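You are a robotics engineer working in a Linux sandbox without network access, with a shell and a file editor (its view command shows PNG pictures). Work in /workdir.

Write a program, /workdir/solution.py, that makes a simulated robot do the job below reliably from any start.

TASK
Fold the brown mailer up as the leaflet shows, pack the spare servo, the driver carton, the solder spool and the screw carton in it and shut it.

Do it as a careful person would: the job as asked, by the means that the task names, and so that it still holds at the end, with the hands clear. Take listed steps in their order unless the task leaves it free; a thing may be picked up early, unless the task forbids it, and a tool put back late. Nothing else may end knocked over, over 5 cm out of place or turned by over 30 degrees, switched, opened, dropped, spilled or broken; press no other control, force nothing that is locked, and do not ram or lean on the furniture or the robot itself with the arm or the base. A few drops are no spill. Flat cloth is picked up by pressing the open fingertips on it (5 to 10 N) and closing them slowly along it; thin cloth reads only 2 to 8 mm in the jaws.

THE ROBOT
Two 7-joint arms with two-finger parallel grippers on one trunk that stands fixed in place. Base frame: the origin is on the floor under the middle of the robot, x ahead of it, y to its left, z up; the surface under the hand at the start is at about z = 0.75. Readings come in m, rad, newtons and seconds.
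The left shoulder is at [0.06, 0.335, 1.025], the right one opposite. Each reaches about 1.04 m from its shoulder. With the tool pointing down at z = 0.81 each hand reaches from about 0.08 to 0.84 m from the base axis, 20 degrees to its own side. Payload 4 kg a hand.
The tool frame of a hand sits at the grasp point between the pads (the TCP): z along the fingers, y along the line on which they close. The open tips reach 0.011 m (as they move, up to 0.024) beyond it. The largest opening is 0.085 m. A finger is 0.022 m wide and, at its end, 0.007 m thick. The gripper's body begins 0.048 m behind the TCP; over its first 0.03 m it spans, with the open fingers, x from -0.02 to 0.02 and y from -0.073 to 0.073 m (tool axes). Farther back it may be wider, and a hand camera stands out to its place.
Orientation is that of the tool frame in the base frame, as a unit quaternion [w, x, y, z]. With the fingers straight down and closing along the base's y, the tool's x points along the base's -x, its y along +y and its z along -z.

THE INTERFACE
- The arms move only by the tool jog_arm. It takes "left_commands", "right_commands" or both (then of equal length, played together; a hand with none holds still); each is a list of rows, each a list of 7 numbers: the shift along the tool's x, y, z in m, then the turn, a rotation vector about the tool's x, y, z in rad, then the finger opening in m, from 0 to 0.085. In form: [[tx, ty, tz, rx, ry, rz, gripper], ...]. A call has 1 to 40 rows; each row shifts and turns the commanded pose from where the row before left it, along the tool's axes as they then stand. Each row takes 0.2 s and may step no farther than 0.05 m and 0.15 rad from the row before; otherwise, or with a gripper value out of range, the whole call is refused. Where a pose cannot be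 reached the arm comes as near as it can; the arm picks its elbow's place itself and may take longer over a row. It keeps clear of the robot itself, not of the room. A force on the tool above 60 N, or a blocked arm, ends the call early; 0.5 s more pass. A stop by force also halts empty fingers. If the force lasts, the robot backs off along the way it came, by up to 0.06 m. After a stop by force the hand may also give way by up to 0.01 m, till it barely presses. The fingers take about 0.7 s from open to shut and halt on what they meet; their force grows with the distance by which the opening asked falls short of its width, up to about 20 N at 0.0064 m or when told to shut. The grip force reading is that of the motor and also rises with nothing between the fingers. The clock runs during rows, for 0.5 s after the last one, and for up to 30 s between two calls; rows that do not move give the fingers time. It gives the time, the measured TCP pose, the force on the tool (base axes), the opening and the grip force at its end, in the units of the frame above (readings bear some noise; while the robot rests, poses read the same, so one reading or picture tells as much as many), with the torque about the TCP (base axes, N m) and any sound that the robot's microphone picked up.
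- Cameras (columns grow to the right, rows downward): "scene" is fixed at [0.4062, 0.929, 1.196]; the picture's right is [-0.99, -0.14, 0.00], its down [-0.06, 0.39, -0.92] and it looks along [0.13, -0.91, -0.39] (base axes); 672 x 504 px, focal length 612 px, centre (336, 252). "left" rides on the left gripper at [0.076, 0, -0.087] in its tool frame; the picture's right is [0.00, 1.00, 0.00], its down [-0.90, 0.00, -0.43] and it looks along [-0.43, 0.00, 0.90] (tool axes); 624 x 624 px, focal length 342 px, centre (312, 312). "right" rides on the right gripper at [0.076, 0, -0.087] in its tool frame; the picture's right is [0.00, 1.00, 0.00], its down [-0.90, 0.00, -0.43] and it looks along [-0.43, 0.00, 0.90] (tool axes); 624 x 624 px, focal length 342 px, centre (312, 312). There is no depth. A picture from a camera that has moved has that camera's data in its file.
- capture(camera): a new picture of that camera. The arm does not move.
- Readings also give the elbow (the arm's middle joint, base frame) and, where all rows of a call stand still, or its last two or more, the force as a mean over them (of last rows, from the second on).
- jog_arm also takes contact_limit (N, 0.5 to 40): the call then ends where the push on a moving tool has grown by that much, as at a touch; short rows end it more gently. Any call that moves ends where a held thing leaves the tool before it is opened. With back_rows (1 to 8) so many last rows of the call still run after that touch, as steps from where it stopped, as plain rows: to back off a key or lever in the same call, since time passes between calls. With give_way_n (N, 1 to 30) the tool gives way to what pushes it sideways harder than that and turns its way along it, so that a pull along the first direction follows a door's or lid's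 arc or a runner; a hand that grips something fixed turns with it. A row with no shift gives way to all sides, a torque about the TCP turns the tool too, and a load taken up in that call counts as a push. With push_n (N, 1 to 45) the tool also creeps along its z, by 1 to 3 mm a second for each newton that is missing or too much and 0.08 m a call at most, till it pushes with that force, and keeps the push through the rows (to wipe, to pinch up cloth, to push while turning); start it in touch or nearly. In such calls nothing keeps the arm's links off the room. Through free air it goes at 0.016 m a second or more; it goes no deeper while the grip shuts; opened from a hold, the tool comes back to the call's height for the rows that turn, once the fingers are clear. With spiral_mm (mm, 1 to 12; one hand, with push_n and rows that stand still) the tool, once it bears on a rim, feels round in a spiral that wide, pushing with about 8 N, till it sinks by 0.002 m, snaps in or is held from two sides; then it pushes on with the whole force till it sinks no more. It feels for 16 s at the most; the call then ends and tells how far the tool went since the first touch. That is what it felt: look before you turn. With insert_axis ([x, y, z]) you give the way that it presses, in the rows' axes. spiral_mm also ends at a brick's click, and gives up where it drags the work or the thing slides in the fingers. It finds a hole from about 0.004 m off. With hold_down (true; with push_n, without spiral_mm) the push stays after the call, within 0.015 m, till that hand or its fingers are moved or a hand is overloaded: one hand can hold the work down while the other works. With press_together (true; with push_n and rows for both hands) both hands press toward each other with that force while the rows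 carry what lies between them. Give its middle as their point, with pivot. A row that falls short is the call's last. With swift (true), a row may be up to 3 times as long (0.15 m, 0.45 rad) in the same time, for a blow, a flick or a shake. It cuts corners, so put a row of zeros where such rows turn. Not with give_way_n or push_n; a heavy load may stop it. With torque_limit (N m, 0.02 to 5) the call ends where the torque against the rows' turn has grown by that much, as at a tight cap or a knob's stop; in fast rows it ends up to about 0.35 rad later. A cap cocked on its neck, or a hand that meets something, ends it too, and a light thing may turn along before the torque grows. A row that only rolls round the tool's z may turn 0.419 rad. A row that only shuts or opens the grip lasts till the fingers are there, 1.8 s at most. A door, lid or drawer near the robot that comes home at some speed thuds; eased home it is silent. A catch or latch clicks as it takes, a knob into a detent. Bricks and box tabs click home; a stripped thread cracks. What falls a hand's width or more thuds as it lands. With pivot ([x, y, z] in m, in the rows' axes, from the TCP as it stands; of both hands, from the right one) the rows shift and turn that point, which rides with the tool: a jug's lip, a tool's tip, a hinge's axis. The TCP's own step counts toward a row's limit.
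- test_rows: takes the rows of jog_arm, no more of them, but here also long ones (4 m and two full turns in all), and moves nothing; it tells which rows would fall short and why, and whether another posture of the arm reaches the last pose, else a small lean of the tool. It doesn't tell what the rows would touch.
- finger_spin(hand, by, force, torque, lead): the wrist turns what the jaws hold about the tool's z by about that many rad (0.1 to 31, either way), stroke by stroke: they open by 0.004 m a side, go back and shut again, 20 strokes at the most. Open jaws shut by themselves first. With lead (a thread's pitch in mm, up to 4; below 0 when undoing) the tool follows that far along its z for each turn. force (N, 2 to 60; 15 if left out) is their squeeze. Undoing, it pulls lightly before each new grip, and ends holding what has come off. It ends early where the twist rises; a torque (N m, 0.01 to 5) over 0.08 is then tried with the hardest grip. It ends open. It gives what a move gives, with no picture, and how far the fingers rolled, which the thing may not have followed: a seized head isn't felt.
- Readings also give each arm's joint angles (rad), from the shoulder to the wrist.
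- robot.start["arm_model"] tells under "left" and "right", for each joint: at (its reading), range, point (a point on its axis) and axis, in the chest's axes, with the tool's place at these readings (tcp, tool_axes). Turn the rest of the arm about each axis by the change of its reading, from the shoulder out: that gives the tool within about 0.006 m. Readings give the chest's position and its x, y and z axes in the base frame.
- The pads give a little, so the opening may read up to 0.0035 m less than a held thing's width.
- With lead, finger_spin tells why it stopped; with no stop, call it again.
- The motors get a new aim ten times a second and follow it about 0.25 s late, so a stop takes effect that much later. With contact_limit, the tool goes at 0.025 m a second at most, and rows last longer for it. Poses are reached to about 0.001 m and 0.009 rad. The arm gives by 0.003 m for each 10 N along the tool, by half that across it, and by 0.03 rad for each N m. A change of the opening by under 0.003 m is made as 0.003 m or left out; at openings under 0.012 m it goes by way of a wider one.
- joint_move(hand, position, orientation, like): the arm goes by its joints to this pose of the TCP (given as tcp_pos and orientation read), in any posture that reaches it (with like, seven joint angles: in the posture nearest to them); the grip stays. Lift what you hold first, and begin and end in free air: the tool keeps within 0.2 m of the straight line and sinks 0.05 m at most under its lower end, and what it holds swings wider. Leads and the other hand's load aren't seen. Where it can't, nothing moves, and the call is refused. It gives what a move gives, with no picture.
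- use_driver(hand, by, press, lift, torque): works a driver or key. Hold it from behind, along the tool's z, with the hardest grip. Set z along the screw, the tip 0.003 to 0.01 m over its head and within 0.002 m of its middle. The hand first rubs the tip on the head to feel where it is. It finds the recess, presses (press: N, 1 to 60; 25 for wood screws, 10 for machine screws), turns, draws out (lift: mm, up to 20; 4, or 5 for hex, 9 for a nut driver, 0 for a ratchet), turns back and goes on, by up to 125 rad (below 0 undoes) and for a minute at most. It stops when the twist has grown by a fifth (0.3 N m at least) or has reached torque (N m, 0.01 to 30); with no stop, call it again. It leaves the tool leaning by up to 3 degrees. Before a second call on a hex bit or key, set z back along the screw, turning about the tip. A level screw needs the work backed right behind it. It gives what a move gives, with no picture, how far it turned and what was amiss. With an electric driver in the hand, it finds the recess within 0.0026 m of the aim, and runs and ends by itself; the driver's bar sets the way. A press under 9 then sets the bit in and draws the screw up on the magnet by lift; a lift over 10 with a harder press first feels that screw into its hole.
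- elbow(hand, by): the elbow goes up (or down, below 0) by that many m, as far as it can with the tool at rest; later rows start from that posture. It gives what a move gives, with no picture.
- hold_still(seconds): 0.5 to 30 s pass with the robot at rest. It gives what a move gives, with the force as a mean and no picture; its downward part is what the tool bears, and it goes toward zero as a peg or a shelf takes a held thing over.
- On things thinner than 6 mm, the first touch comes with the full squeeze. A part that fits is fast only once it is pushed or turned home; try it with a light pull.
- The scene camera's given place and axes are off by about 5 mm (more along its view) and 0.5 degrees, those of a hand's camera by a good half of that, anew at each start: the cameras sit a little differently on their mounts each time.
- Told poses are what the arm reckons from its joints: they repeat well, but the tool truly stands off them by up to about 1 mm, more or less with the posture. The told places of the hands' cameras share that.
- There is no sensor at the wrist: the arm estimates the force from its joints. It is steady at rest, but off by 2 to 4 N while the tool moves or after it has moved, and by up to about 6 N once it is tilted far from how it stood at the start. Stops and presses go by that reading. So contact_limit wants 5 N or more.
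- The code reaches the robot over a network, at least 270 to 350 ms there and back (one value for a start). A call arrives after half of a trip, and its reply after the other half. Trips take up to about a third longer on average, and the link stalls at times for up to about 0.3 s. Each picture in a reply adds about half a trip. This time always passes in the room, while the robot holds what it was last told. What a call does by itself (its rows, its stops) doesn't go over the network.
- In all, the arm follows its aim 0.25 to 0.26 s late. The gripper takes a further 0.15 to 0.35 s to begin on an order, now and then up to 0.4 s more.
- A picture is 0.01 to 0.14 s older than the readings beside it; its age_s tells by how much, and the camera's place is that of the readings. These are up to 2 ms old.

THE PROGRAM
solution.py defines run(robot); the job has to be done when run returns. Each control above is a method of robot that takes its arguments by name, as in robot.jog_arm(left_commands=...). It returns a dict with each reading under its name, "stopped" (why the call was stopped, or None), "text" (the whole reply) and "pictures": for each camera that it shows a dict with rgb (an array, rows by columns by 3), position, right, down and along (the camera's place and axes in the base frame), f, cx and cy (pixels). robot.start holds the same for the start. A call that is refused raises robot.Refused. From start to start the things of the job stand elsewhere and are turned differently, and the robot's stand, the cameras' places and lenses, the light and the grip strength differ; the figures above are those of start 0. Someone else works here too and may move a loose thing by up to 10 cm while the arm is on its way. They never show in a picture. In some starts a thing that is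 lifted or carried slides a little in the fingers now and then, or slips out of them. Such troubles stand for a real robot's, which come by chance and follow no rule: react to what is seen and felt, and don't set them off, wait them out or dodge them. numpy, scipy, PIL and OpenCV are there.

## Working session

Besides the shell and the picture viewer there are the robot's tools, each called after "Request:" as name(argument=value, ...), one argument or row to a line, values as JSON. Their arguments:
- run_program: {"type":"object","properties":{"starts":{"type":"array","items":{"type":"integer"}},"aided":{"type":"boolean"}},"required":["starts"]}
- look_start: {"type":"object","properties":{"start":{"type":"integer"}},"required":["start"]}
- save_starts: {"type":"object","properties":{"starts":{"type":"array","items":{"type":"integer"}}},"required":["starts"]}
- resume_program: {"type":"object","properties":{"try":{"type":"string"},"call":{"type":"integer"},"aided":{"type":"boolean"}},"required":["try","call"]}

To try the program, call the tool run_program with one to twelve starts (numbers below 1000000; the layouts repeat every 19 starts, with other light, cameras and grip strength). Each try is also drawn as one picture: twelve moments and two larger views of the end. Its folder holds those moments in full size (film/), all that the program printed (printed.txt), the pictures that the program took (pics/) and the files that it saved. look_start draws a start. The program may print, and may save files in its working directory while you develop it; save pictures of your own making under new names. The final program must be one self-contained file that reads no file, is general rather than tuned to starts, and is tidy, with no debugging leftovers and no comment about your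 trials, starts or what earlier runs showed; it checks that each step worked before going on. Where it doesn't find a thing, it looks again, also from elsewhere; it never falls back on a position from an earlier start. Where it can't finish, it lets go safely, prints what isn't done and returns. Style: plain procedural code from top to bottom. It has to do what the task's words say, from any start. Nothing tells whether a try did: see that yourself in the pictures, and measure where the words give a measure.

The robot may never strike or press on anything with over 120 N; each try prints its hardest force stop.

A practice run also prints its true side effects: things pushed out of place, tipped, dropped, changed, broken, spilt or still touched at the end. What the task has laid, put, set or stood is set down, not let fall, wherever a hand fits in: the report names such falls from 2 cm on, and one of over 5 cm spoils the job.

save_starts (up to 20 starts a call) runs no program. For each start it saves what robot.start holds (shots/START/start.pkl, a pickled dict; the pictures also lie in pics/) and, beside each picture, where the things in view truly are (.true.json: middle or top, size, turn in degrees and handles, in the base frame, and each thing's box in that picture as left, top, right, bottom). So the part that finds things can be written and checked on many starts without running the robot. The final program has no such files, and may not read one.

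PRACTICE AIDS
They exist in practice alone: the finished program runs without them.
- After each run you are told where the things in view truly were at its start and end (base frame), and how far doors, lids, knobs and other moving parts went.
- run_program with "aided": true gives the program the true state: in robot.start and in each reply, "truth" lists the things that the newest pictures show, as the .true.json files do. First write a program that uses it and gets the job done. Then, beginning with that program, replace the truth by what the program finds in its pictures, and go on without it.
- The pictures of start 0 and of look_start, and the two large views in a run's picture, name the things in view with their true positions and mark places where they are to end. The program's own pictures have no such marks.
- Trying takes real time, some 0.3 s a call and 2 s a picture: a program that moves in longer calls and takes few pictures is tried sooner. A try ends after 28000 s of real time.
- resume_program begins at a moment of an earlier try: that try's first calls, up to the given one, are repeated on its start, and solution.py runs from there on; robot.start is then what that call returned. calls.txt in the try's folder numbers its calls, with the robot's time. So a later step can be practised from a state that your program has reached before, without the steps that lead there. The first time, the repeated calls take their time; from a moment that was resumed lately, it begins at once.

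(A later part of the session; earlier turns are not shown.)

```bash
cd /workdir; python3 -c "
import json,numpy as np,pickle
names={}
for s in range(19):
    T={}
    for c in ['scene','left','right']:
        for t in json.load(open(f'shots/{s}/pics/000_{c}.true.json'))['things']:
            T[t['name']]=t
    m=T['brown mailer']; b=T.get('picking board',{})
    d=pickle.load(open(f'shots/{s}/start.pkl','rb'))
    print(s,m['centre'],m['yaw'],'| board',b.get('centre'),b.get('yaw'),'|',d['left_tcp_pos'],d['right_tcp_pos'],d['chest position'],np.round(d['pictures']['scene']['position'],2),d['pictures']['left']['f'])
    a=np.radians(m['yaw']);R=np.array([[np.cos(a),np.sin(a)],[-np.sin(a),np.cos(a)]])
    for n,t in T.items():
        if n.startswith('brown mailer ') and 'pivot' in t:
            c=R@(np.array(t['centre'][:2])-m['centre'][:2]);p=R@(np.array(t['pivot'][:2])-m['centre'][:2]);ax=R@np.array(t['axis'][:2])
            h=R@(np.array(t['handles'][0][:2])-m['centre'][:2]) if 'handles' in t else np.zeros(2)*np.nan
            names.setdefault(n,[]).append(np.r_[c*1000,p*1000,ax,h*1000,t['shut_open'],t['now']])
        elif n=='brown mailer inside':
            c=R@(np.array(t['top'][:2])-m['centre'][:2]); names.setdefault(n,[]).append(np.r_[c*1000,t['size']])
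        else: names.setdefault(n,[]).append(np.zeros(1))
np.set_printoptions(suppress=True,precision=1,linewidth=200)
for n,v in sorted(names.items()): print(n,len(v),np.mean(v,0),'sd',np.nanmax(np.std(v,0)).round(1))
"
```

```text
0 [0.459, 0.173, 0.751] 61.0 | board [0.548, -0.081, 0.753] -132.0 | [0.4117, 0.2043, 1.086] [0.4437, -0.1197, 1.0447] [-0.0, 0.0001, 1.0248] [0.41 0.93 1.2 ] 342.0
1 [0.367, 0.246, 0.751] -114.0 | board [0.336, -0.169, 0.753] 168.0 | [0.409, 0.2092, 1.0812] [0.4323, -0.1564, 1.067] [0.0001, 0.0, 1.0248] [0.22 1.24 1.41] 342.0
2 [0.436, 0.207, 0.751] -159.0 | board [0.365, -0.14, 0.753] 70.0 | [0.4873, 0.2404, 1.0545] [0.4873, -0.2399, 0.9914] [-0.0002, 0.0, 1.0248] [0.08 0.83 1.17] 342.0
3 [0.432, 0.143, 0.751] -132.0 | board [0.376, -0.249, 0.753] 86.0 | [0.4401, 0.1337, 1.0882] [0.4476, -0.308, 1.0803] [0.0002, 0.0, 1.025] [0.28 0.81 1.09] 342.0
4 [0.403, 0.151, 0.751] -27.0 | board [0.329, -0.153, 0.753] 18.0 | [0.418, 0.1927, 1.0794] [0.4619, -0.2865, 1.0455] [-0.0, -0.0001, 1.0249] [0.27 0.89 1.07] 342.0
5 [0.39, 0.251, 0.751] -92.0 | board [0.46, -0.103, 0.753] -87.0 | [0.5348, 0.3376, 0.9981] [0.5045, -0.2015, 1.0238] [0.0, -0.0001, 1.0248] [0.18 0.93 1.1 ] 342.0
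6 [0.439, 0.159, 0.751] -168.0 | board [0.5, -0.21, 0.753] -90.0 | [0.5175, 0.1656, 1.0037] [0.4892, -0.2366, 1.0478] [-0.0001, 0.0, 1.0247] [0.56 0.8  1.15] 342.0
7 [0.322, 0.162, 0.751] -108.0 | board [0.433, -0.109, 0.753] 160.0 | [0.4726, 0.2698, 1.0687] [0.4113, -0.2062, 1.0802] [0.0001, 0.0, 1.0248] [0.23 0.93 1.17] 342.0
8 [0.403, 0.184, 0.751] -50.0 | board [0.387, -0.117, 0.753] -90.0 | [0.4996, 0.2138, 1.0567] [0.4976, -0.2186, 1.0323] [0.0, 0.0002, 1.0248] [0.13 0.89 1.11] 342.0
9 [0.455, 0.071, 0.751] 4.0 | board [0.479, -0.201, 0.753] -136.0 | [0.4527, 0.0806, 1.0834] [0.504, -0.3391, 1.019] [0.0, -0.0001, 1.0247] [0.09 0.72 1.18] 342.0
10 [0.33, 0.033, 0.751] -115.0 | board None None | [0.3743, -0.037, 1.0347] [0.4684, -0.4172, 1.0117] [-0.0, 0.0001, 1.0248] [0.18 0.69 1.2 ] 342.0
11 [0.367, 0.148, 0.751] -123.0 | board [0.469, -0.193, 0.753] -90.0 | [0.4431, 0.125, 1.0797] [0.4816, -0.2524, 1.0192] [-0.0, -0.0, 1.0249] [0.1  1.16 1.21] 342.0
12 [0.49, 0.14, 0.751] -156.0 | board [0.543, -0.283, 0.753] -94.0 | [0.4524, 0.0827, 1.0781] [0.4734, -0.3724, 1.0684] [-0.0001, -0.0001, 1.0248] [0.08 1.03 1.21] 342.0
13 [0.35, 0.163, 0.751] 28.0 | board [0.326, -0.225, 0.753] 95.0 | [0.5155, 0.1724, 1.0402] [0.4518, -0.3029, 1.0512] [-0.0001, 0.0001, 1.0247] [0.07 0.86 1.21] 342.0
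14 [0.359, 0.238, 0.751] -83.0 | board None None | [0.4738, 0.2651, 1.0132] [0.4344, -0.1506, 1.0787] [0.0001, -0.0, 1.0248] [-0.19  1.12  1.37] 342.0
15 [0.485, 0.122, 0.751] -53.0 | board [0.398, -0.211, 0.753] 100.0 | [0.4424, 0.1267, 1.0455] [0.4864, -0.2433, 1.0055] [-0.0001, -0.0001, 1.0247] [-0.17  1.1   1.11] 342.0
16 [0.416, 0.099, 0.751] -96.0 | board [0.401, -0.24, 0.753] -89.0 | [0.4461, 0.1098, 1.0432] [0.4663, -0.2798, 1.0467] [0.0, 0.0002, 1.0247] [0.16 0.79 1.17] 342.0
17 [0.358, 0.183, 0.751] -124.0 | board [0.485, -0.138, 0.753] -5.0 | [0.4268, 0.1715, 1.0713] [0.5022, -0.2067, 1.0017] [0.0, 0.0, 1.0248] [-0.03  1.14  1.28] 342.0
18 [0.331, 0.222, 0.751] -76.0 | board None None | [0.5159, 0.1727, 0.9926] [0.4153, -0.1987, 1.0885] [-0.0001, -0.0001, 1.025] [-1.43  1.95  1.79] 342.0
brown mailer 19 [0.] sd 0.0
brown mailer back wall 18 [ 0.2 83.2  0.1 54.   1.  -0.   nan  nan 90.   0.   0. ] sd 0.5
brown mailer front wall 10 [ -0.2 -82.6  -0.1 -53.9  -1.   -0.    nan   nan  90.    0.    0. ] sd 0.4
brown mailer inside 19 [0.2 3.9 0.1 0.1] sd 0.4
brown mailer left back ear 16 [-103.6   81.8  -79.8   83.8    0.     1.  -121.8   77.8   90.     0.     0. ] sd 0.7
brown mailer left front ear 8 [-103.4  -81.7  -79.8  -83.7   -0.     1.  -121.7  -77.8   90.     0.     0. ] sd 0.8
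brown mailer left inner wall 6 [-176.6    0.3 -148.     0.1    0.     1.  -197.2    0.    90.     0.     0. ] sd 1.3
brown mailer left lid wing 8 [ -92.6  165.4  -71.5  163.     0.     1.  -112.4  176.2   90.     0.     0. ] sd 0.9
brown mailer left outer wall 14 [-112.4   -0.   -83.1    0.    -0.     1.     nan    nan   90.     0.     0. ] sd 0.7
brown mailer left wall top 10 [-144.9    0.  -141.2   -0.     0.     1.     nan    nan   90.     0.     0. ] sd 0.8
brown mailer lid 14 [  0.4 164.5   0.3 111.9   1.   -0.    nan   nan  90.    0.    0. ] sd 0.9
brown mailer right back ear 13 [103.8  81.7  80.1  83.7   0.   -1.  122.1  77.6  90.    0.    0. ] sd 0.8
brown mailer right front ear 4 [103.4 -81.4  79.9 -83.5   0.   -1.  122.  -77.5  90.    0.    0. ] sd 0.8
brown mailer right inner wall 4 [176.7  -0.7 148.2  -0.6  -0.   -1.  197.5  -0.8  90.    0.    0. ] sd 0.7
brown mailer right lid wing 9 [ 93.7 164.9  72.6 162.7  -0.   -1.  113.5 175.8  90.    0.    0. ] sd 0.8
brown mailer right outer wall 13 [112.5   0.1  83.4  -0.    0.   -1.    nan   nan  90.    0.    0. ] sd 0.8
brown mailer right wall top 7 [145.2  -0.4 141.3  -0.4  -0.   -1.    nan   nan  90.    0.    0. ] sd 0.9
brown mailer tuck flap 4 [  0.2 242.1  -0.  216.7   1.    0.   -0.1 259.5  90.    0.    0. ] sd 1.7
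driver carton 19 [0.] sd 0.0
mailer leaflet 3 [0.] sd 0.0
orange t-shirt 7 [0.] sd 0.0
picking board 16 [0.] sd 0.0
screw carton 19 [0.] sd 0.0
shirt tub 6 [0.] sd 0.0
solder spool 19 [0.] sd 0.0
spare servo 19 [0.] sd 0.0
```

```bash
cd /workdir; cat > tools.py <<'E'
import pickle,json,numpy as np,cv2
from PIL import Image
def load(s): return pickle.load(open(f'/workdir/shots/{s}/start.pkl','rb'))
def truth(s):
    T={}
    for c in ['scene','left','right']:
        for t in json.load(open(f'/workdir/shots/{s}/pics/000_{c}.true.json'))['things']: T[t['name']]=t
    return T
def proj(p,P):
    d=np.asarray(P,float)-np.asarray(p['position'])
    z=d@np.asarray(p['along'])
    return np.stack([p['cx']+p['f']*(d@np.asarray(p['right']))/z,p['cy']+p['f']*(d@np.asarray(p['down']))/z],-1)
def rect(p,o,ex,ey,xs,ys):
    X,Y=np.meshgrid(xs,ys)
    P=np.asarray(o)+X[...,None]*np.asarray(ex)+Y[...,None]*np.asarray(ey)
    uv=proj(p,P).astype(np.float32)-0.5
    return cv2.remap(p['rgb'],uv[...,0],uv[...,1],cv2.INTER_CUBIC)
def loadpic(path):
    p=json.load(open(path.replace('.png','.json'))); p['rgb']=np.array(Image.open(path).convert('RGB')); return p
E
python3 -c "
from tools import *
d=load(16); im=d['pictures']['scene']['rgb']
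src=np.float32([[-30,135],[225,95],[290,260],[48,357]]); 
H=cv2.getPerspectiveTransform(np.float32([[-75,146],[226,95],[291,261],[48,357]]),np.float32([[0,0],[1200,0],[1200,900],[0,900]]))
Image.fromarray(cv2.warpPerspective(im,H,(1200,900),flags=cv2.INTER_CUBIC)).save('v/leaf.png')
for s in range(19):
    T=truth(s)
    for n in ['mailer leaflet','shirt tub']:
        if n in T: print(s,T[n])
"

```

```text
2 {'name': 'shirt tub', 'centre': [0.655, -0.355, 0.79], 'size': [0.3, 0.23, 0.08], 'yaw': -180.0, 'tilt': 0, 'foot_top_z': [0.75, 0.83], 'box': [24, 255, 313, 526]}
4 {'name': 'shirt tub', 'centre': [0.605, -0.405, 0.79], 'size': [0.3, 0.23, 0.08], 'yaw': 180.0, 'tilt': 0, 'foot_top_z': [0.75, 0.83], 'box': [49, 216, 309, 471]}
7 {'name': 'mailer leaflet', 'centre': [0.75, 0.238, 0.883], 'size': [0.42, 0.193, 0.265], 'yaw': -90.0, 'tilt': 0, 'foot_top_z': [0.75, 1.015], 'box': [445, 385, 624, 624]}
9 {'name': 'shirt tub', 'centre': [0.655, -0.455, 0.79], 'size': [0.3, 0.23, 0.08], 'yaw': -180.0, 'tilt': 0, 'foot_top_z': [0.75, 0.83], 'box': [28, 230, 309, 499]}
10 {'name': 'shirt tub', 'centre': [0.605, -0.505, 0.79], 'size': [0.3, 0.23, 0.08], 'yaw': -180.0, 'tilt': 0, 'foot_top_z': [0.75, 0.83], 'box': [65, 224, 349, 498]}
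13 {'name': 'mailer leaflet', 'centre': [0.757, 0.031, 0.883], 'size': [0.42, 0.193, 0.265], 'yaw': -80.0, 'tilt': 0, 'foot_top_z': [0.75, 1.015], 'box': [389, 372, 624, 624]}
13 {'name': 'shirt tub', 'centre': [0.605, -0.455, 0.79], 'size': [0.3, 0.23, 0.08], 'yaw': -180.0, 'tilt': 0, 'foot_top_z': [0.75, 0.83], 'box': [20, 231, 286, 479]}
17 {'name': 'shirt tub', 'centre': [0.655, -0.405, 0.79], 'size': [0.3, 0.23, 0.08], 'yaw': -180.0, 'tilt': 0, 'foot_top_z': [0.75, 0.83], 'box': [0, 237, 252, 509]}
18 {'name': 'mailer leaflet', 'centre': [0.753, 0.198, 0.883], 'size': [0.42, 0.193, 0.265], 'yaw': -72.0, 'tilt': 0, 'foot_top_z': [0.75, 1.015], 'box': [417, 370, 624, 624]}
```

View /workdir/v/leaf.png

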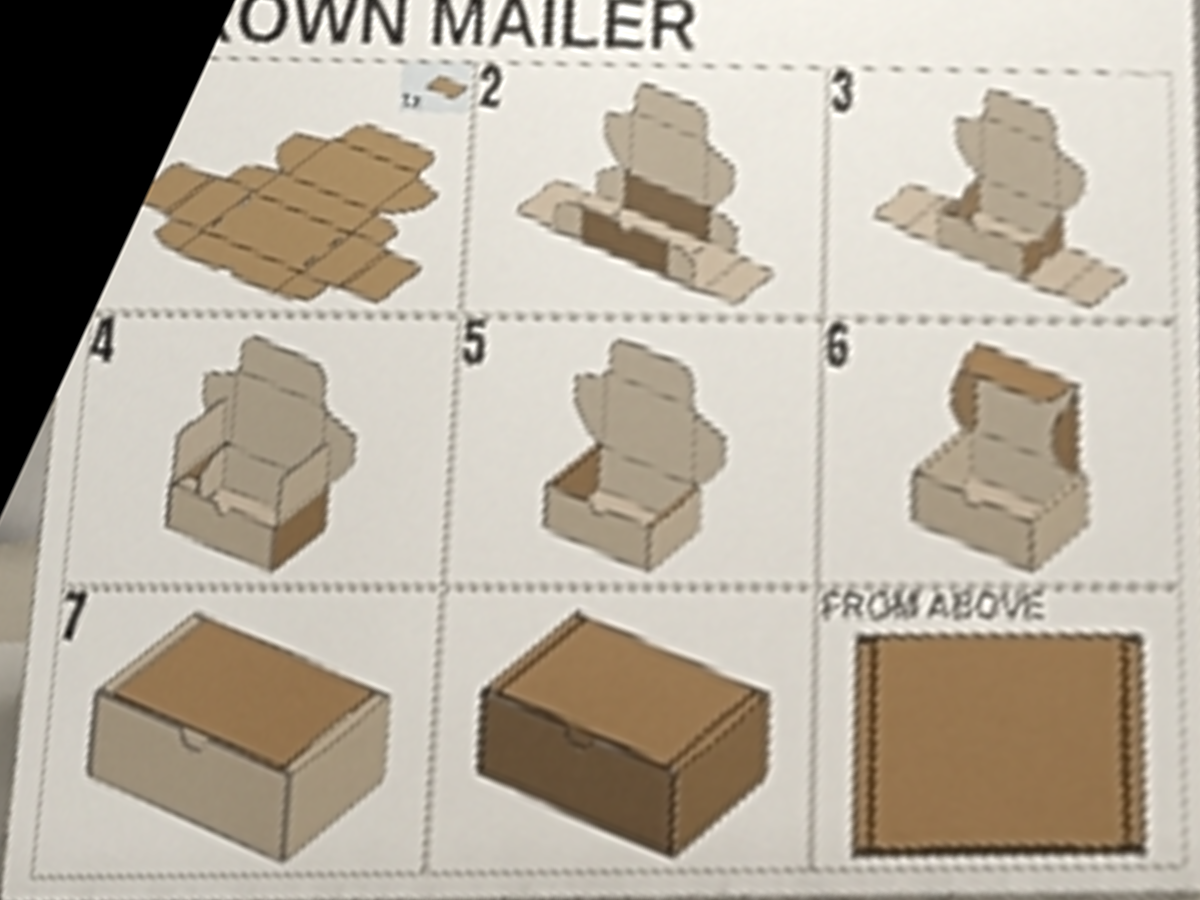

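```bash
cd /workdir; pip list 2>/dev/null; which gcc g++ cc; python3 -c "
from tools import *
s=16
d=load(s);T=truth(s);m=T['brown mailer'];a=np.radians(m['yaw'])
ex=[np.cos(a),np.sin(a),0];ey=[-np.sin(a),np.cos(a),0]
xs=np.arange(-230,230,0.4)/1000; ys=np.arange(290,-140,-0.4)/1000
im=rect(d['pictures']['left'],[m['centre'][0],m['centre'][1],0.753],ex,ey,xs,ys)
Image.fromarray(im).save('v/a.png')
"

```

```text
which: no gcc in (/usr/local/sbin:/usr/local/bin:/usr/sbin:/usr/bin:/sbin:/bin)
which: no g++ in (/usr/local/sbin:/usr/local/bin:/usr/sbin:/usr/bin:/sbin:/bin)
which: no cc in (/usr/local/sbin:/usr/local/bin:/usr/sbin:/usr/bin:/sbin:/bin)
```

View /workdir/v/a.png

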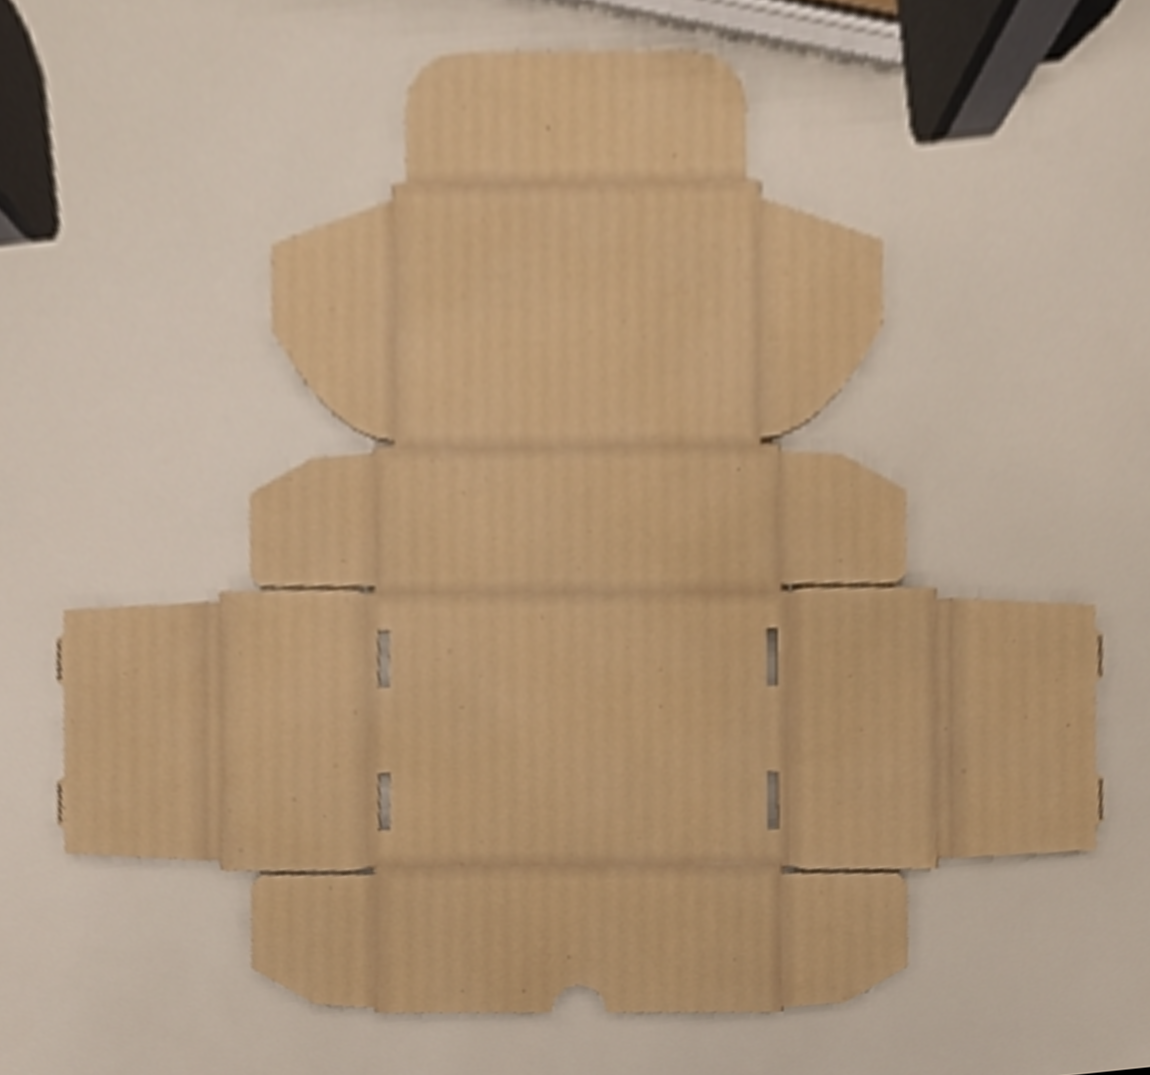

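```bash
cd /workdir; cat > lib0.py <<'E'
import numpy as np, cv2, pickle
from scipy.spatial.transform import Rotation as Rot
np.set_printoptions(suppress=True,precision=4,linewidth=200)
S={}
def quatR(q): return Rot.from_quat([q[1],q[2],q[3],q[0]]).as_matrix()
def Rquat(R):
    q=Rot.from_matrix(R).as_quat(); return [float(q[3]),float(q[0]),float(q[1]),float(q[2])]
def rot(axis,deg): 
    a=np.asarray(axis,float); return Rot.from_rotvec(a/np.linalg.norm(a)*np.radians(deg)).as_matrix()
def frame(z,y):
    z=np.asarray(z,float);z=z/np.linalg.norm(z);y=np.asarray(y,float);y=y-z*(y@z);y/=np.linalg.norm(y)
    return np.column_stack([np.cross(y,z),y,z])
DOWN=frame([0,0,-1],[0,1,0])
def init(robot):
    S['robot']=robot; S['r']=robot.start
    for h in ('left','right'):
        S[h]=[*meas(h),min(0.085,max(0,robot.start[h+'_grip_width']))]
def meas(h):
    return np.array(S['r'][h+'_tcp_pos']),quatR(S['r'][h+'_orientation'])
def jog(**kw):
    r=S['robot'].jog_arm(**kw); S['r']=r; return r
def rows(h,p,R,g,n):
    p0,R0=meas(h)
    rv=Rot.from_matrix(R0.T@R).as_rotvec()/n
    out=[];Rc=R0
    for i in range(n):
        out.append([*map(float,Rc.T@(p-p0)/n),*map(float,rv),float(g)])
        Rc=Rc@Rot.from_rotvec(rv).as_matrix()
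    return out
def go(left=None,right=None,step=0.04,**kw):
    n=1
    for h,t in (('left',left),('right',right)):
        if t is not None:
            p0,R0=meas(h)
            n=max(n,int(np.ceil(np.linalg.norm(np.array(t[0])-p0)/step)),int(np.ceil(Rot.from_matrix(R0.T@t[1]).magnitude()/0.14)))
    for h,t in (('left',left),('right',right)):
        if t is not None: kw[h+'_commands']=rows(h,np.array(t[0],float),t[1],t[2],n)
    return jog(**kw)
E
cat > e.py <<'E'
def run(robot):
    init(robot)
    print(robot.start['truth'])
    Rl=DOWN
    r=go(left=([0.42,0.15,0.95],Rl,0.085),right=([0.42,-0.2,1.0],DOWN,0.085))
    print(r['text']); print(r.keys(), r['pictures'].keys())
    # right camera looks along +y at left gripper
    Rr=frame([0,np.cos(.3),-np.sin(.3)],[1,0,0])
    if Rr[2,0]<0: Rr=frame([0,np.cos(.3),-np.sin(.3)],[-1,0,0])
    Rr=frame([0,np.cos(.45),np.sin(.45)],Rr[:,1])
    print(Rr)
    r=go(right=([0.42,-0.07,0.98],Rr,0.085)); print(r['text'])
    for g in (0.085,0.0):
      for yaw in (0,90):
        R=rot([0,0,1],yaw)@DOWN
        r=go(left=([0.42,0.15,0.96],R,g)); 
        r=go(left=([0.42,0.15,0.96],R,g)); print(r['text'])
        r=robot.capture(camera='right'); print(r['text'])
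E
cat lib0.py e.py > solution.py
```

```text
(no output)
```

Request:
run_program(
  starts=[16],
  aided=true,
)

```text
start 16: the program ran to its end; ended at 22 s after 14 calls; force stops 0; side effects: none; picture: runs/002_start16/film.png
truly, at the start (base frame, m): brown mailer middle [0.416, 0.099, 0.751], turned -96.0 degrees; spare servo middle [0.446, -0.197, 0.766], turned -89.0 degrees; brown mailer inside top [0.42, 0.099, 0.753], turned -96.0 degrees; driver carton middle [0.447, -0.281, 0.764], turned -89.0 degrees; solder spool middle [0.356, -0.198, 0.765], turned -89.0 degrees; screw carton middle [0.357, -0.282, 0.764], turned -89.0 degrees; brown mailer back wall middle [0.499, 0.091, 0.751], turned to -0.0 degrees (shut 90.0, open 0.0); picking board middle [0.401, -0.24, 0.753], turned -89.0 degrees; brown mailer left outer wall middle [0.427, 0.211, 0.751], turned to -0.0 degrees (shut 90.0, open 0.0); brown mailer left back ear middle [0.508, 0.194, 0.751], turned to 0.0 degrees (shut 90.0, open 0.0); brown mailer front wall middle [0.334, 0.108, 0.751], turned to 0.0 degrees (shut 90.0, open 0.0); brown mailer right back ear middle [0.487, -0.012, 0.751], turned to 0.0 degrees (shut 90.0, open 0.0); brown mailer right outer wall middle [0.405, -0.013, 0.751], turned to -0.0 degrees (shut 90.0, open 0.0); brown mailer left wall top middle [0.431, 0.243, 0.751], turned to 0.0 degrees (shut 90.0, open 0.0); brown mailer lid middle [0.58, 0.083, 0.751], turned to -0.0 degrees (shut 90.0, open 0.0); brown mailer left front ear middle [0.345, 0.21, 0.751], turned to -0.0 degrees (shut 90.0, open 0.0)
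truly, at the end (base frame, m): brown mailer middle [0.416, 0.099, 0.751], turned -96.0 degrees; spare servo middle [0.446, -0.197, 0.766], turned -89.0 degrees; brown mailer inside top [0.42, 0.099, 0.753], turned -96.0 degrees; driver carton middle [0.447, -0.281, 0.764], turned -89.0 degrees; solder spool middle [0.356, -0.198, 0.765], turned -89.0 degrees; screw carton middle [0.357, -0.282, 0.764], turned -89.0 degrees; brown mailer left outer wall middle [0.427, 0.211, 0.751], turned to -0.0 degrees (shut 90.0, open 0.0); brown mailer left wall top middle [0.431, 0.243, 0.751], turned to 0.0 degrees (shut 90.0, open 0.0); brown mailer front wall middle [0.334, 0.108, 0.751], turned to 0.0 degrees (shut 90.0, open 0.0); brown mailer left front ear middle [0.345, 0.21, 0.751], turned to -0.0 degrees (shut 90.0, open 0.0); brown mailer left back ear middle [0.508, 0.194, 0.751], turned to 0.0 degrees (shut 90.0, open 0.0); brown mailer back wall middle [0.499, 0.091, 0.751], turned to -0.0 degrees (shut 90.0, open 0.0); brown mailer left inner wall middle [0.434, 0.275, 0.751], turned to 0.0 degrees (shut 90.0, open 0.0); brown mailer right inner wall middle [0.398, -0.077, 0.751], turned to 0.0 degrees (shut 90.0, open 0.0); brown mailer right wall top middle [0.402, -0.045, 0.751], turned to 0.0 degrees (shut 90.0, open 0.0); brown mailer right outer wall middle [0.405, -0.013, 0.751], turned to -0.0 degrees (shut 90.0, open 0.0)
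truly, parts that move: brown mailer back wall turns from 90 (shut) to 0 (open) degrees: -0 at the start, -0 to -0 on the way, -0 at the end; brown mailer left outer wall turns from 90 (shut) to 0 (open) degrees: -0 at the start, -0 to -0 on the way, -0 at the end; brown mailer left back ear turns from 90 (shut) to 0 (open) degrees: 0 at the start, 0 to 0 on the way, 0 at the end; brown mailer front wall turns from 90 (shut) to 0 (open) degrees: 0 at the start, 0 to 0 on the way, 0 at the end; brown mailer right back ear turns from 90 (shut) to 0 (open) degrees: 0 at the start, 0 to 0 on the way, 0 at the end; brown mailer right outer wall turns from 90 (shut) to 0 (open) degrees: -0 at the start, -0 to -0 on the way, -0 at the end; brown mailer left wall top turns from 90 (shut) to 0 (open) degrees: 0 at the start, 0 to 0 on the way, 0 at the end; brown mailer lid turns from 90 (shut) to 0 (open) degrees: -0 at the start, -0 to -0 on the way, -0 at the end
orque: [0.01, -0.14, 0.02]
left_grip_width: 0.0852
left_finger_force: 0.1
left_joint angles: [0.187, 0.335, -0.358, 1.77, 0.133, 1.058, 0.979]
left_elbow: [0.1951, 0.3099, 1.4232]
right_tcp_pos: [0.4174, -0.1305, 0.9941]
right_orientation: [-0.348, 0.217, 0.846, 0.342]
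right_ft_force: [-1.1, -2.1, 1.1]
right_wrist_torque: [-0.07, -0.04, -0.28]
right_grip_width: 0.0852
right_finger_force: 0.1
right_joint angles: [-0.691, 1.082, -1.304, 1.597, 0.009, 1.248, 2.194]
right_elbow: [0.3379, -0.5728, 1.2281]
left joints allow a turn about the tool's z of: [3.142, -4.363]
chest position: [0.0, 0.0002, 1.0247]
chest axes: [[1.0, 0.0, 0.0], [0.0, 1.0, 0.0], [0.0, 0.0, 1.0]]
hardest press of base, trunk or arm so far: 67 N
stops so far: 1
taken
time: 16.5
left_tcp_pos: [0.4193, 0.1498, 0.9608]
left_orientation: [0.0, 0.002, 1.0, 0.0]
left_ft_force: [0.2, -0.4, 0.6]
left_wrist_torque: [0.09, -0.03, 0.1]
left_grip_width: 0.0
left_finger_force: 16.3
left_joint angles: [-0.065, 0.405, -0.726, 1.758, 0.3, 1.093, 2.382]
left_elbow: [0.221, 0.3472, 1.4131]
right_tcp_pos: [0.4174, -0.1305, 0.9941]
right_orientation: [-0.348, 0.217, 0.846, 0.342]
right_ft_force: [-2.4, -2.9, -0.2]
right_wrist_torque: [0.06, -0.06, -0.42]
right_grip_width: 0.0852
right_finger_force: 0.1
right_joint angles: [-0.691, 1.082, -1.304, 1.597, 0.009, 1.248, 2.194]
right_elbow: [0.3379, -0.5728, 1.2281]
left joints allow a turn about the tool's z of: [1.571, -6.283]
chest position: [0.0, 0.0002, 1.0247]
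chest axes: [[1.0, 0.0, 0.0], [0.0, 1.0, 0.0], [0.0, 0.0, 1.0]]
hardest press of base, trunk or arm so far: 67 N
stops so far: 1
taken
time: 21.3
left_tcp_pos: [0.4195, 0.1504, 0.9594]
left_orientation: [0.0, 0.708, -0.706, -0.001]
left_ft_force: [-0.7, -0.6, -0.3]
left_wrist_torque: [0.08, -0.13, 0.07]
left_grip_width: 0.0
left_finger_force: 16.1
left_joint angles: [0.187, 0.34, -0.365, 1.768, 0.138, 1.061, 0.969]
left_elbow: [0.1971, 0.3102, 1.422]
right_tcp_pos: [0.4174, -0.1305, 0.9942]
right_orientation: [-0.348, 0.217, 0.846, 0.342]
right_ft_force: [-1.6, -2.6, -0.3]
right_wrist_torque: [0.06, -0.03, -0.34]
right_grip_width: 0.0852
right_finger_force: 0.1
right_joint angles: [-0.691, 1.082, -1.304, 1.597, 0.009, 1.248, 2.194]
right_elbow: [0.3379, -0.5728, 1.2281]
left joints allow a turn about the tool's z of: [3.142, -5.411]
chest position: [0.0, 0.0002, 1.0247]
chest axes: [[1.0, 0.0, 0.0], [0.0, 1.0, 0.0], [0.0, 0.0, 1.0]]
hardest press of base, trunk or arm so far: 67 N
stops so far: 1
taken
```

```bash
cd /workdir; ls runs/002_start16 runs/002_start16/pics; cat runs/002_start16/calls.txt; tail -n +2 runs/002_start16/printed.txt | head -62 | cut -c1-700
```

```text
runs/002_start16:
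calls.txt
film
film.png
pics
printed.txt
solution.py

runs/002_start16/pics:
000_left.json
000_left.png
000_right.json
000_right.png
000_scene.json
000_scene.png
006_right.json
006_right.png
010_right.json
010_right.png
013_right.json
013_right.png
017_right.json
017_right.png
1 1.3 s jog_arm
2 4.9 s jog_arm
3 5.9 s jog_arm
4 6.9 s jog_arm
5 7.3 s capture
6 10.7 s jog_arm
7 11.7 s jog_arm
8 12.1 s capture
9 15.4 s jog_arm
10 16.5 s jog_arm
11 16.9 s capture
12 20.2 s jog_arm
13 21.3 s jog_arm
14 21.6 s capture
time: 1.3
left_tcp_pos: [0.4201, 0.1498, 0.95]
left_orientation: [0.0, 0.0, 1.0, -0.001]
left_ft_force: [-0.2, -1.0, 1.7]
left_wrist_torque: [0.2, -0.19, 0.12]
left_grip_width: 0.0852
left_finger_force: 0.0
left_joint angles: [-0.054, 0.417, -0.71, 1.777, 0.307, 1.061, 2.375]
left_elbow: [0.2261, 0.3459, 1.4111]
right_tcp_pos: [0.4193, -0.2004, 0.9997]
right_orientation: [0.001, 0.0, 1.0, -0.002]
right_ft_force: [1.1, -1.9, -0.6]
right_wrist_torque: [0.14, 0.19, 0.04]
right_grip_width: 0.0852
right_finger_force: 0.0
right_joint angles: [-0.538, 0.59, -1.391, 1.731, 0.6, 1.34, 2.166]
right_elbow: [0.2511, -0.4559, 1.3779]
left joints allow a turn about the tool's z of: [1.571, -6.283]
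right joints allow a turn about the tool's z of: [5.76, -1.396]
chest position: [0.0, 0.0002, 1.0247]
chest axes: [[1.0, 0.0, 0.0], [0.0, 1.0, 0.0], [0.0, 0.0, 1.0]]
dict_keys(['stopped', 'text', 'time', 'left_tcp_pos', 'left_orientation', 'left_ft_force', 'left_wrist_torque', 'left_grip_width', 'left_finger_force', 'left_joint angles', 'left_elbow', 'right_tcp_pos', 'right_orientation', 'right_ft_force', 'right_wrist_torque', 'right_grip_width', 'right_finger_force', 'right_joint angles', 'right_elbow', "left joints allow a turn about the tool's z of", "right joints allow a turn about the tool's z of", 'chest position', 'chest axes', 'truth', 'pictures']) dict_keys([])
[[ 0.      1.      0.    ]
 [-0.435   0.      0.9004]
 [ 0.9004  0.      0.435 ]]
time: 4.9
left_tcp_pos: [0.4201, 0.1501, 0.9504]
left_orientation: [0.0, 0.0, 1.0, -0.001]
left_ft_force: [-0.6, -1.0, -0.5]
left_wrist_torque: [0.15, -0.04, 0.11]
left_grip_width: 0.0852
left_finger_force: 0.0
left_joint angles: [-0.054, 0.417, -0.71, 1.777, 0.305, 1.061, 2.377]
left_elbow: [0.2261, 0.3459, 1.4111]
right_tcp_pos: [0.4173, -0.1303, 0.9942]
right_orientation: [-0.349, 0.216, 0.846, 0.341]
right_ft_force: [-0.3, -3.3, -0.2]
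right_wrist_torque: [0.18, 0.06, -0.28]
right_grip_width: 0.0852
right_finger_force: 0.1
right_joint angles: [-0.689, 1.082, -1.304, 1.597, 0.009, 1.248, 2.194]
right_elbow: [0.3379, -0.5722, 1.2278]
right joints allow a turn about the tool's z of: [6.109, -1.92]
the right upper arm leant on something, up to 68 N
chest position: [0.0, 0.0002, 1.0247]
chest axes: [[1.0, 0.0, 0.0], [0.0, 1.0, 0.0], [0.0, 0.0, 1.0]]
hardest press of base, trunk or arm so far: 67 N
stops so far: 1
stopped in row 10 (right hand): the arm was blocked (upper arm on something outside); the commanded pose is now the measured one
time: 6.9
left_tcp_pos: [0.4205, 0.1494, 0.96]
left_orientation: [0.0, 0.0, 1.0, -0.001]
left_ft_force: [-0.7, 0.8, -0.5]
left_wrist_torque: [-0.17, -0.12, 0.01]
left_grip_width: 0.0852
left_finger_force: 0.1
left_joint angles: [-0.058, 0.407, -0.717, 1.756, 0.297, 1.091, 2.384]
left_elbow: [0.2218, 0.3459, 1.4129]
right_tcp_pos: [0.4174, -0.1305, 0.9942]
right_orientation: [-0.348, 0.217, 0.846, 0.342]
right_ft_force: [-0.2, -3.4, -0.1]
right_wrist_torque: [0.18, 0.08, -0.28]
```

View /workdir/runs/002_start16/film.png

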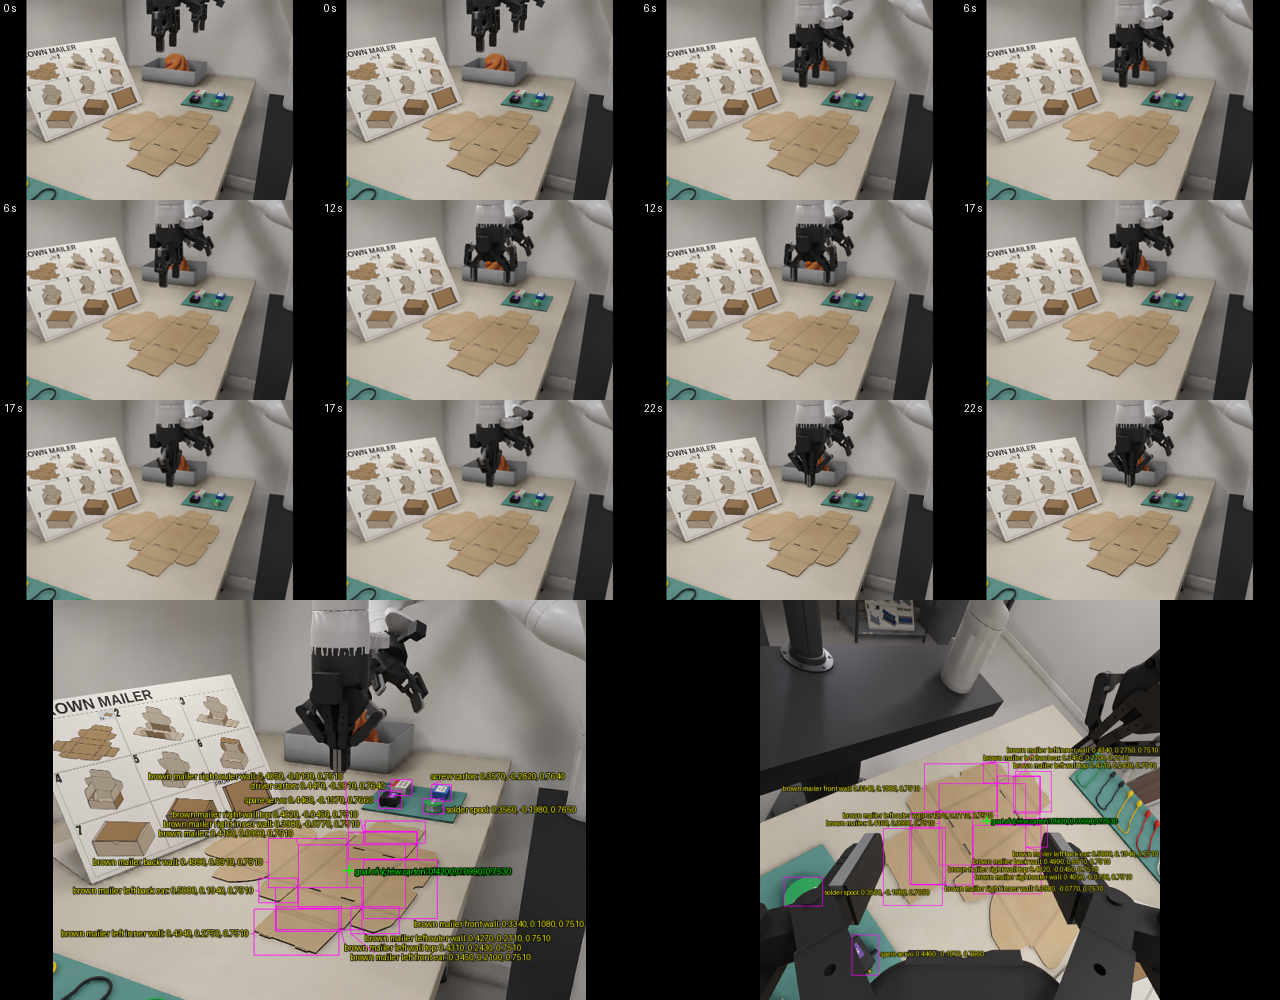

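```bash
cd /workdir; cat > e.py <<'E'
def run(robot):
    init(robot)
    r=go(left=([0.42,0.2,1.0],DOWN,0.085),right=([0.42,-0.08,0.95],DOWN,0.085))
    a=np.radians(27)
    Rl=frame([0,-np.cos(a),-np.sin(a)],[1,0,0])
    if Rl[2,0]>0: Rl=frame([0,-np.cos(a),-np.sin(a)],[-1,0,0])
    r=go(left=([0.42,0.13,1.04],Rl,0.085)); print(r['stopped'],r['left_joint angles'])
    for g,yaw in ((0.085,90),(0.04,90),(0.0,90),(0.0,0)):
        R=rot([0,0,1],yaw)@DOWN
        r=go(right=([0.42,-0.08,0.95],R,g)); 
        r=go(right=([0.42,-0.08,0.95],R,g)); print(r['right_tcp_pos'],r['right_orientation'],r['right_grip_width'],r['stopped'])
        r=robot.capture(camera='left')
    r=go(left=([0.42,0.25,1.04],DOWN,0.085))
    r=go(right=([0.42,-0.13,0.80],DOWN,0.0))
    r=go(right=([0.42,-0.13,0.75],DOWN,0.0),step=0.004,contact_limit=6); print(r['text'][-900:])
    for i in range(3):
        r=jog(right_commands=[[0,0,0.001,0,0,0,0],[0]*7,[0]*7]); print(r['right_tcp_pos'],r['right_ft_force'])
    for i in range(2):
        r=jog(right_commands=[[0,0,0.0,0,0,0,0],[0]*7,[0]*7]); print(r['right_tcp_pos'],r['right_ft_force'])
    r=go(right=([0.42,-0.13,0.9],DOWN,0.0))
E
cat lib0.py e.py > solution.py
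```

```text
(no output)
```

Request:
run_program(
  starts=[16],
  aided=true,
)

```text
start 16: the program ran to its end; ended at 39 s after 23 calls; force stops 0; side effects: none; picture: runs/003_start16/film.png
truly, at the start (base frame, m): brown mailer middle [0.416, 0.099, 0.751], turned -96.0 degrees; spare servo middle [0.446, -0.197, 0.766], turned -89.0 degrees; brown mailer inside top [0.42, 0.099, 0.753], turned -96.0 degrees; driver carton middle [0.447, -0.281, 0.764], turned -89.0 degrees; solder spool middle [0.356, -0.198, 0.765], turned -89.0 degrees; screw carton middle [0.357, -0.282, 0.764], turned -89.0 degrees; brown mailer back wall middle [0.499, 0.091, 0.751], turned to -0.0 degrees (shut 90.0, open 0.0); picking board middle [0.401, -0.24, 0.753], turned -89.0 degrees; brown mailer left outer wall middle [0.427, 0.211, 0.751], turned to -0.0 degrees (shut 90.0, open 0.0); brown mailer left back ear middle [0.508, 0.194, 0.751], turned to 0.0 degrees (shut 90.0, open 0.0); brown mailer front wall middle [0.334, 0.108, 0.751], turned to 0.0 degrees (shut 90.0, open 0.0); brown mailer right back ear middle [0.487, -0.012, 0.751], turned to 0.0 degrees (shut 90.0, open 0.0); brown mailer right outer wall middle [0.405, -0.013, 0.751], turned to -0.0 degrees (shut 90.0, open 0.0); brown mailer left wall top middle [0.431, 0.243, 0.751], turned to 0.0 degrees (shut 90.0, open 0.0); brown mailer lid middle [0.58, 0.083, 0.751], turned to -0.0 degrees (shut 90.0, open 0.0); brown mailer left front ear middle [0.345, 0.21, 0.751], turned to -0.0 degrees (shut 90.0, open 0.0)
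truly, at the end (base frame, m): brown mailer middle [0.416, 0.099, 0.751], turned -96.0 degrees; spare servo middle [0.446, -0.197, 0.766], turned -89.0 degrees; brown mailer inside top [0.42, 0.099, 0.753], turned -96.0 degrees; driver carton middle [0.447, -0.281, 0.764], turned -89.0 degrees; solder spool middle [0.356, -0.198, 0.765], turned -89.0 degrees; screw carton middle [0.357, -0.282, 0.764], turned -89.0 degrees; brown mailer right inner wall middle [0.398, -0.077, 0.751], turned to 0.0 degrees (shut 90.0, open 0.0); brown mailer right wall top middle [0.402, -0.045, 0.751], turned to 0.0 degrees (shut 90.0, open 0.0); picking board middle [0.401, -0.24, 0.753], turned -89.0 degrees; brown mailer right outer wall middle [0.405, -0.013, 0.751], turned to -0.0 degrees (shut 90.0, open 0.0); brown mailer right back ear middle [0.487, -0.012, 0.751], turned to 0.0 degrees (shut 90.0, open 0.0); brown mailer right front ear middle [0.324, 0.004, 0.751], turned to -0.0 degrees (shut 90.0, open 0.0); brown mailer right lid wing middle [0.571, -0.01, 0.751], turned to 0.0 degrees (shut 90.0, open 0.0); brown mailer back wall middle [0.499, 0.091, 0.751], turned to -0.0 degrees (shut 90.0, open 0.0); brown mailer left wall top middle [0.431, 0.243, 0.751], turned to 0.0 degrees (shut 90.0, open 0.0); brown mailer left inner wall middle [0.434, 0.275, 0.751], turned to 0.0 degrees (shut 90.0, open 0.0)
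truly, parts that move: brown mailer back wall turns from 90 (shut) to 0 (open) degrees: -0 at the start, -0 to -0 on the way, -0 at the end; brown mailer left outer wall turns from 90 (shut) to 0 (open) degrees: -0 at the start, -0 to -0 on the way, -0 at the end; brown mailer left back ear turns from 90 (shut) to 0 (open) degrees: 0 at the start, 0 to 0 on the way, 0 at the end; brown mailer front wall turns from 90 (shut) to 0 (open) degrees: 0 at the start, 0 to 0 on the way, 0 at the end; brown mailer right back ear turns from 90 (shut) to 0 (open) degrees: 0 at the start, 0 to 0 on the way, 0 at the end; brown mailer right outer wall turns from 90 (shut) to 0 (open) degrees: -0 at the start, -0 to -0 on the way, -0 at the end; brown mailer left wall top turns from 90 (shut) to 0 (open) degrees: 0 at the start, 0 to 0 on the way, 0 at the end; brown mailer lid turns from 90 (shut) to 0 (open) degrees: -0 at the start, -0 to -0 on the way, -0 at the end
None [-0.199, 1.951, -3.061, 2.033, 1.379, 1.96, 3.063]
[0.4188, -0.0792, 0.9498] [-0.001, -0.707, 0.707, -0.003] 0.0852 None
[0.4203, -0.0801, 0.95] [0.002, 0.707, -0.707, 0.002] 0.0399 None
[0.4195, -0.0804, 0.9502] [-0.003, 0.707, -0.707, 0.003] 0.0 None
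[0.4197, -0.0801, 0.9493] [0.0, 0.0, 1.0, 0.001] 0.0 None
 [0.001, 0.003, 1.0, -0.003]
left_ft_force: [-0.6, -0.5, -0.9]
left_wrist_torque: [0.09, -0.1, 0.09]
left_grip_width: 0.0852
left_finger_force: 0.1
left_joint angles: [-0.648, 0.92, -1.89, 1.674, 0.876, 1.754, 1.944]
left_elbow: [0.3161, 0.5399, 1.285]
right_tcp_pos: [0.4204, -0.1299, 0.7739]
right_orientation: [-0.002, 0.001, 1.0, -0.002]
right_ft_force: [-0.4, -1.6, -0.4]
right_wrist_torque: [0.04, 0.0, -0.08]
right_grip_width: 0.0
right_finger_force: 23.6
right_joint angles: [-0.23, 1.237, -1.374, 1.937, 1.314, 1.279, 1.508]
right_elbow: [0.4428, -0.431, 1.1689]
right joints allow a turn about the tool's z of: [6.283, -1.571]
chest position: [0.0, 0.0002, 1.0247]
chest axes: [[1.0, 0.0, 0.0], [0.0, 1.0, 0.0], [0.0, 0.0, 1.0]]
stopped in row 9 (right hand): the force on the tool changed by as much as was asked; the commanded pose now lies on the row's line, as far along as the tool got
[0.4205, -0.13, 0.7738] [-0.4, -2.0, 1.4]
[0.4205, -0.13, 0.7738] [-0.9, -2.3, 3.5]
[0.4205, -0.13, 0.7738] [-1.3, -2.5, 6.0]
[0.4205, -0.13, 0.7738] [-1.3, -2.6, 6.1]
[0.4205, -0.13, 0.7738] [-1.2, -2.7, 6.0]
```

```bash
cd /workdir; ls runs/003_start16/pics; python3 -c "
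from tools import *
import glob
fs=sorted(glob.glob('runs/003_start16/pics/*left.png'))[1:]
out=[]
for f in fs:
    p=loadpic(f)
    xs=np.arange(110,-110,-0.5)/1000; ys=np.arange(190,-40,-0.5)/1000
    im=rect(p,[0.42,-0.08,0.95],[1,0,0],[0,0,1],xs,ys)
    im=(255*(im/255.)**0.5).astype(np.uint8)
    for k in range(-100,101,20):
        cv2.line(im,(220+2*k,0),(220+2*k,460),(0,255,0) if k else (255,0,0),1)
    for k in range(-20,181,20):
        cv2.line(im,(0,380-2*k),(440,380-2*k),(0,255,0) if k else (255,0,0),1)
    out.append(im); print(p['position'],p['along'])
Image.fromarray(np.hstack(out)).save('v/a.png')
"
```

```text
000_left.json
000_left.png
000_right.json
000_right.png
000_scene.json
000_scene.png
006_left.json
006_left.png
010_left.json
010_left.png
013_left.json
013_left.png
017_left.json
017_left.png
[0.4176, 0.241, 1.013] [0.008, -0.9995, -0.0311]
[0.4176, 0.241, 1.013] [0.008, -0.9995, -0.0311]
[0.4176, 0.241, 1.013] [0.0081, -0.9995, -0.0311]
[0.4176, 0.241, 1.013] [0.008, -0.9995, -0.0311]
```

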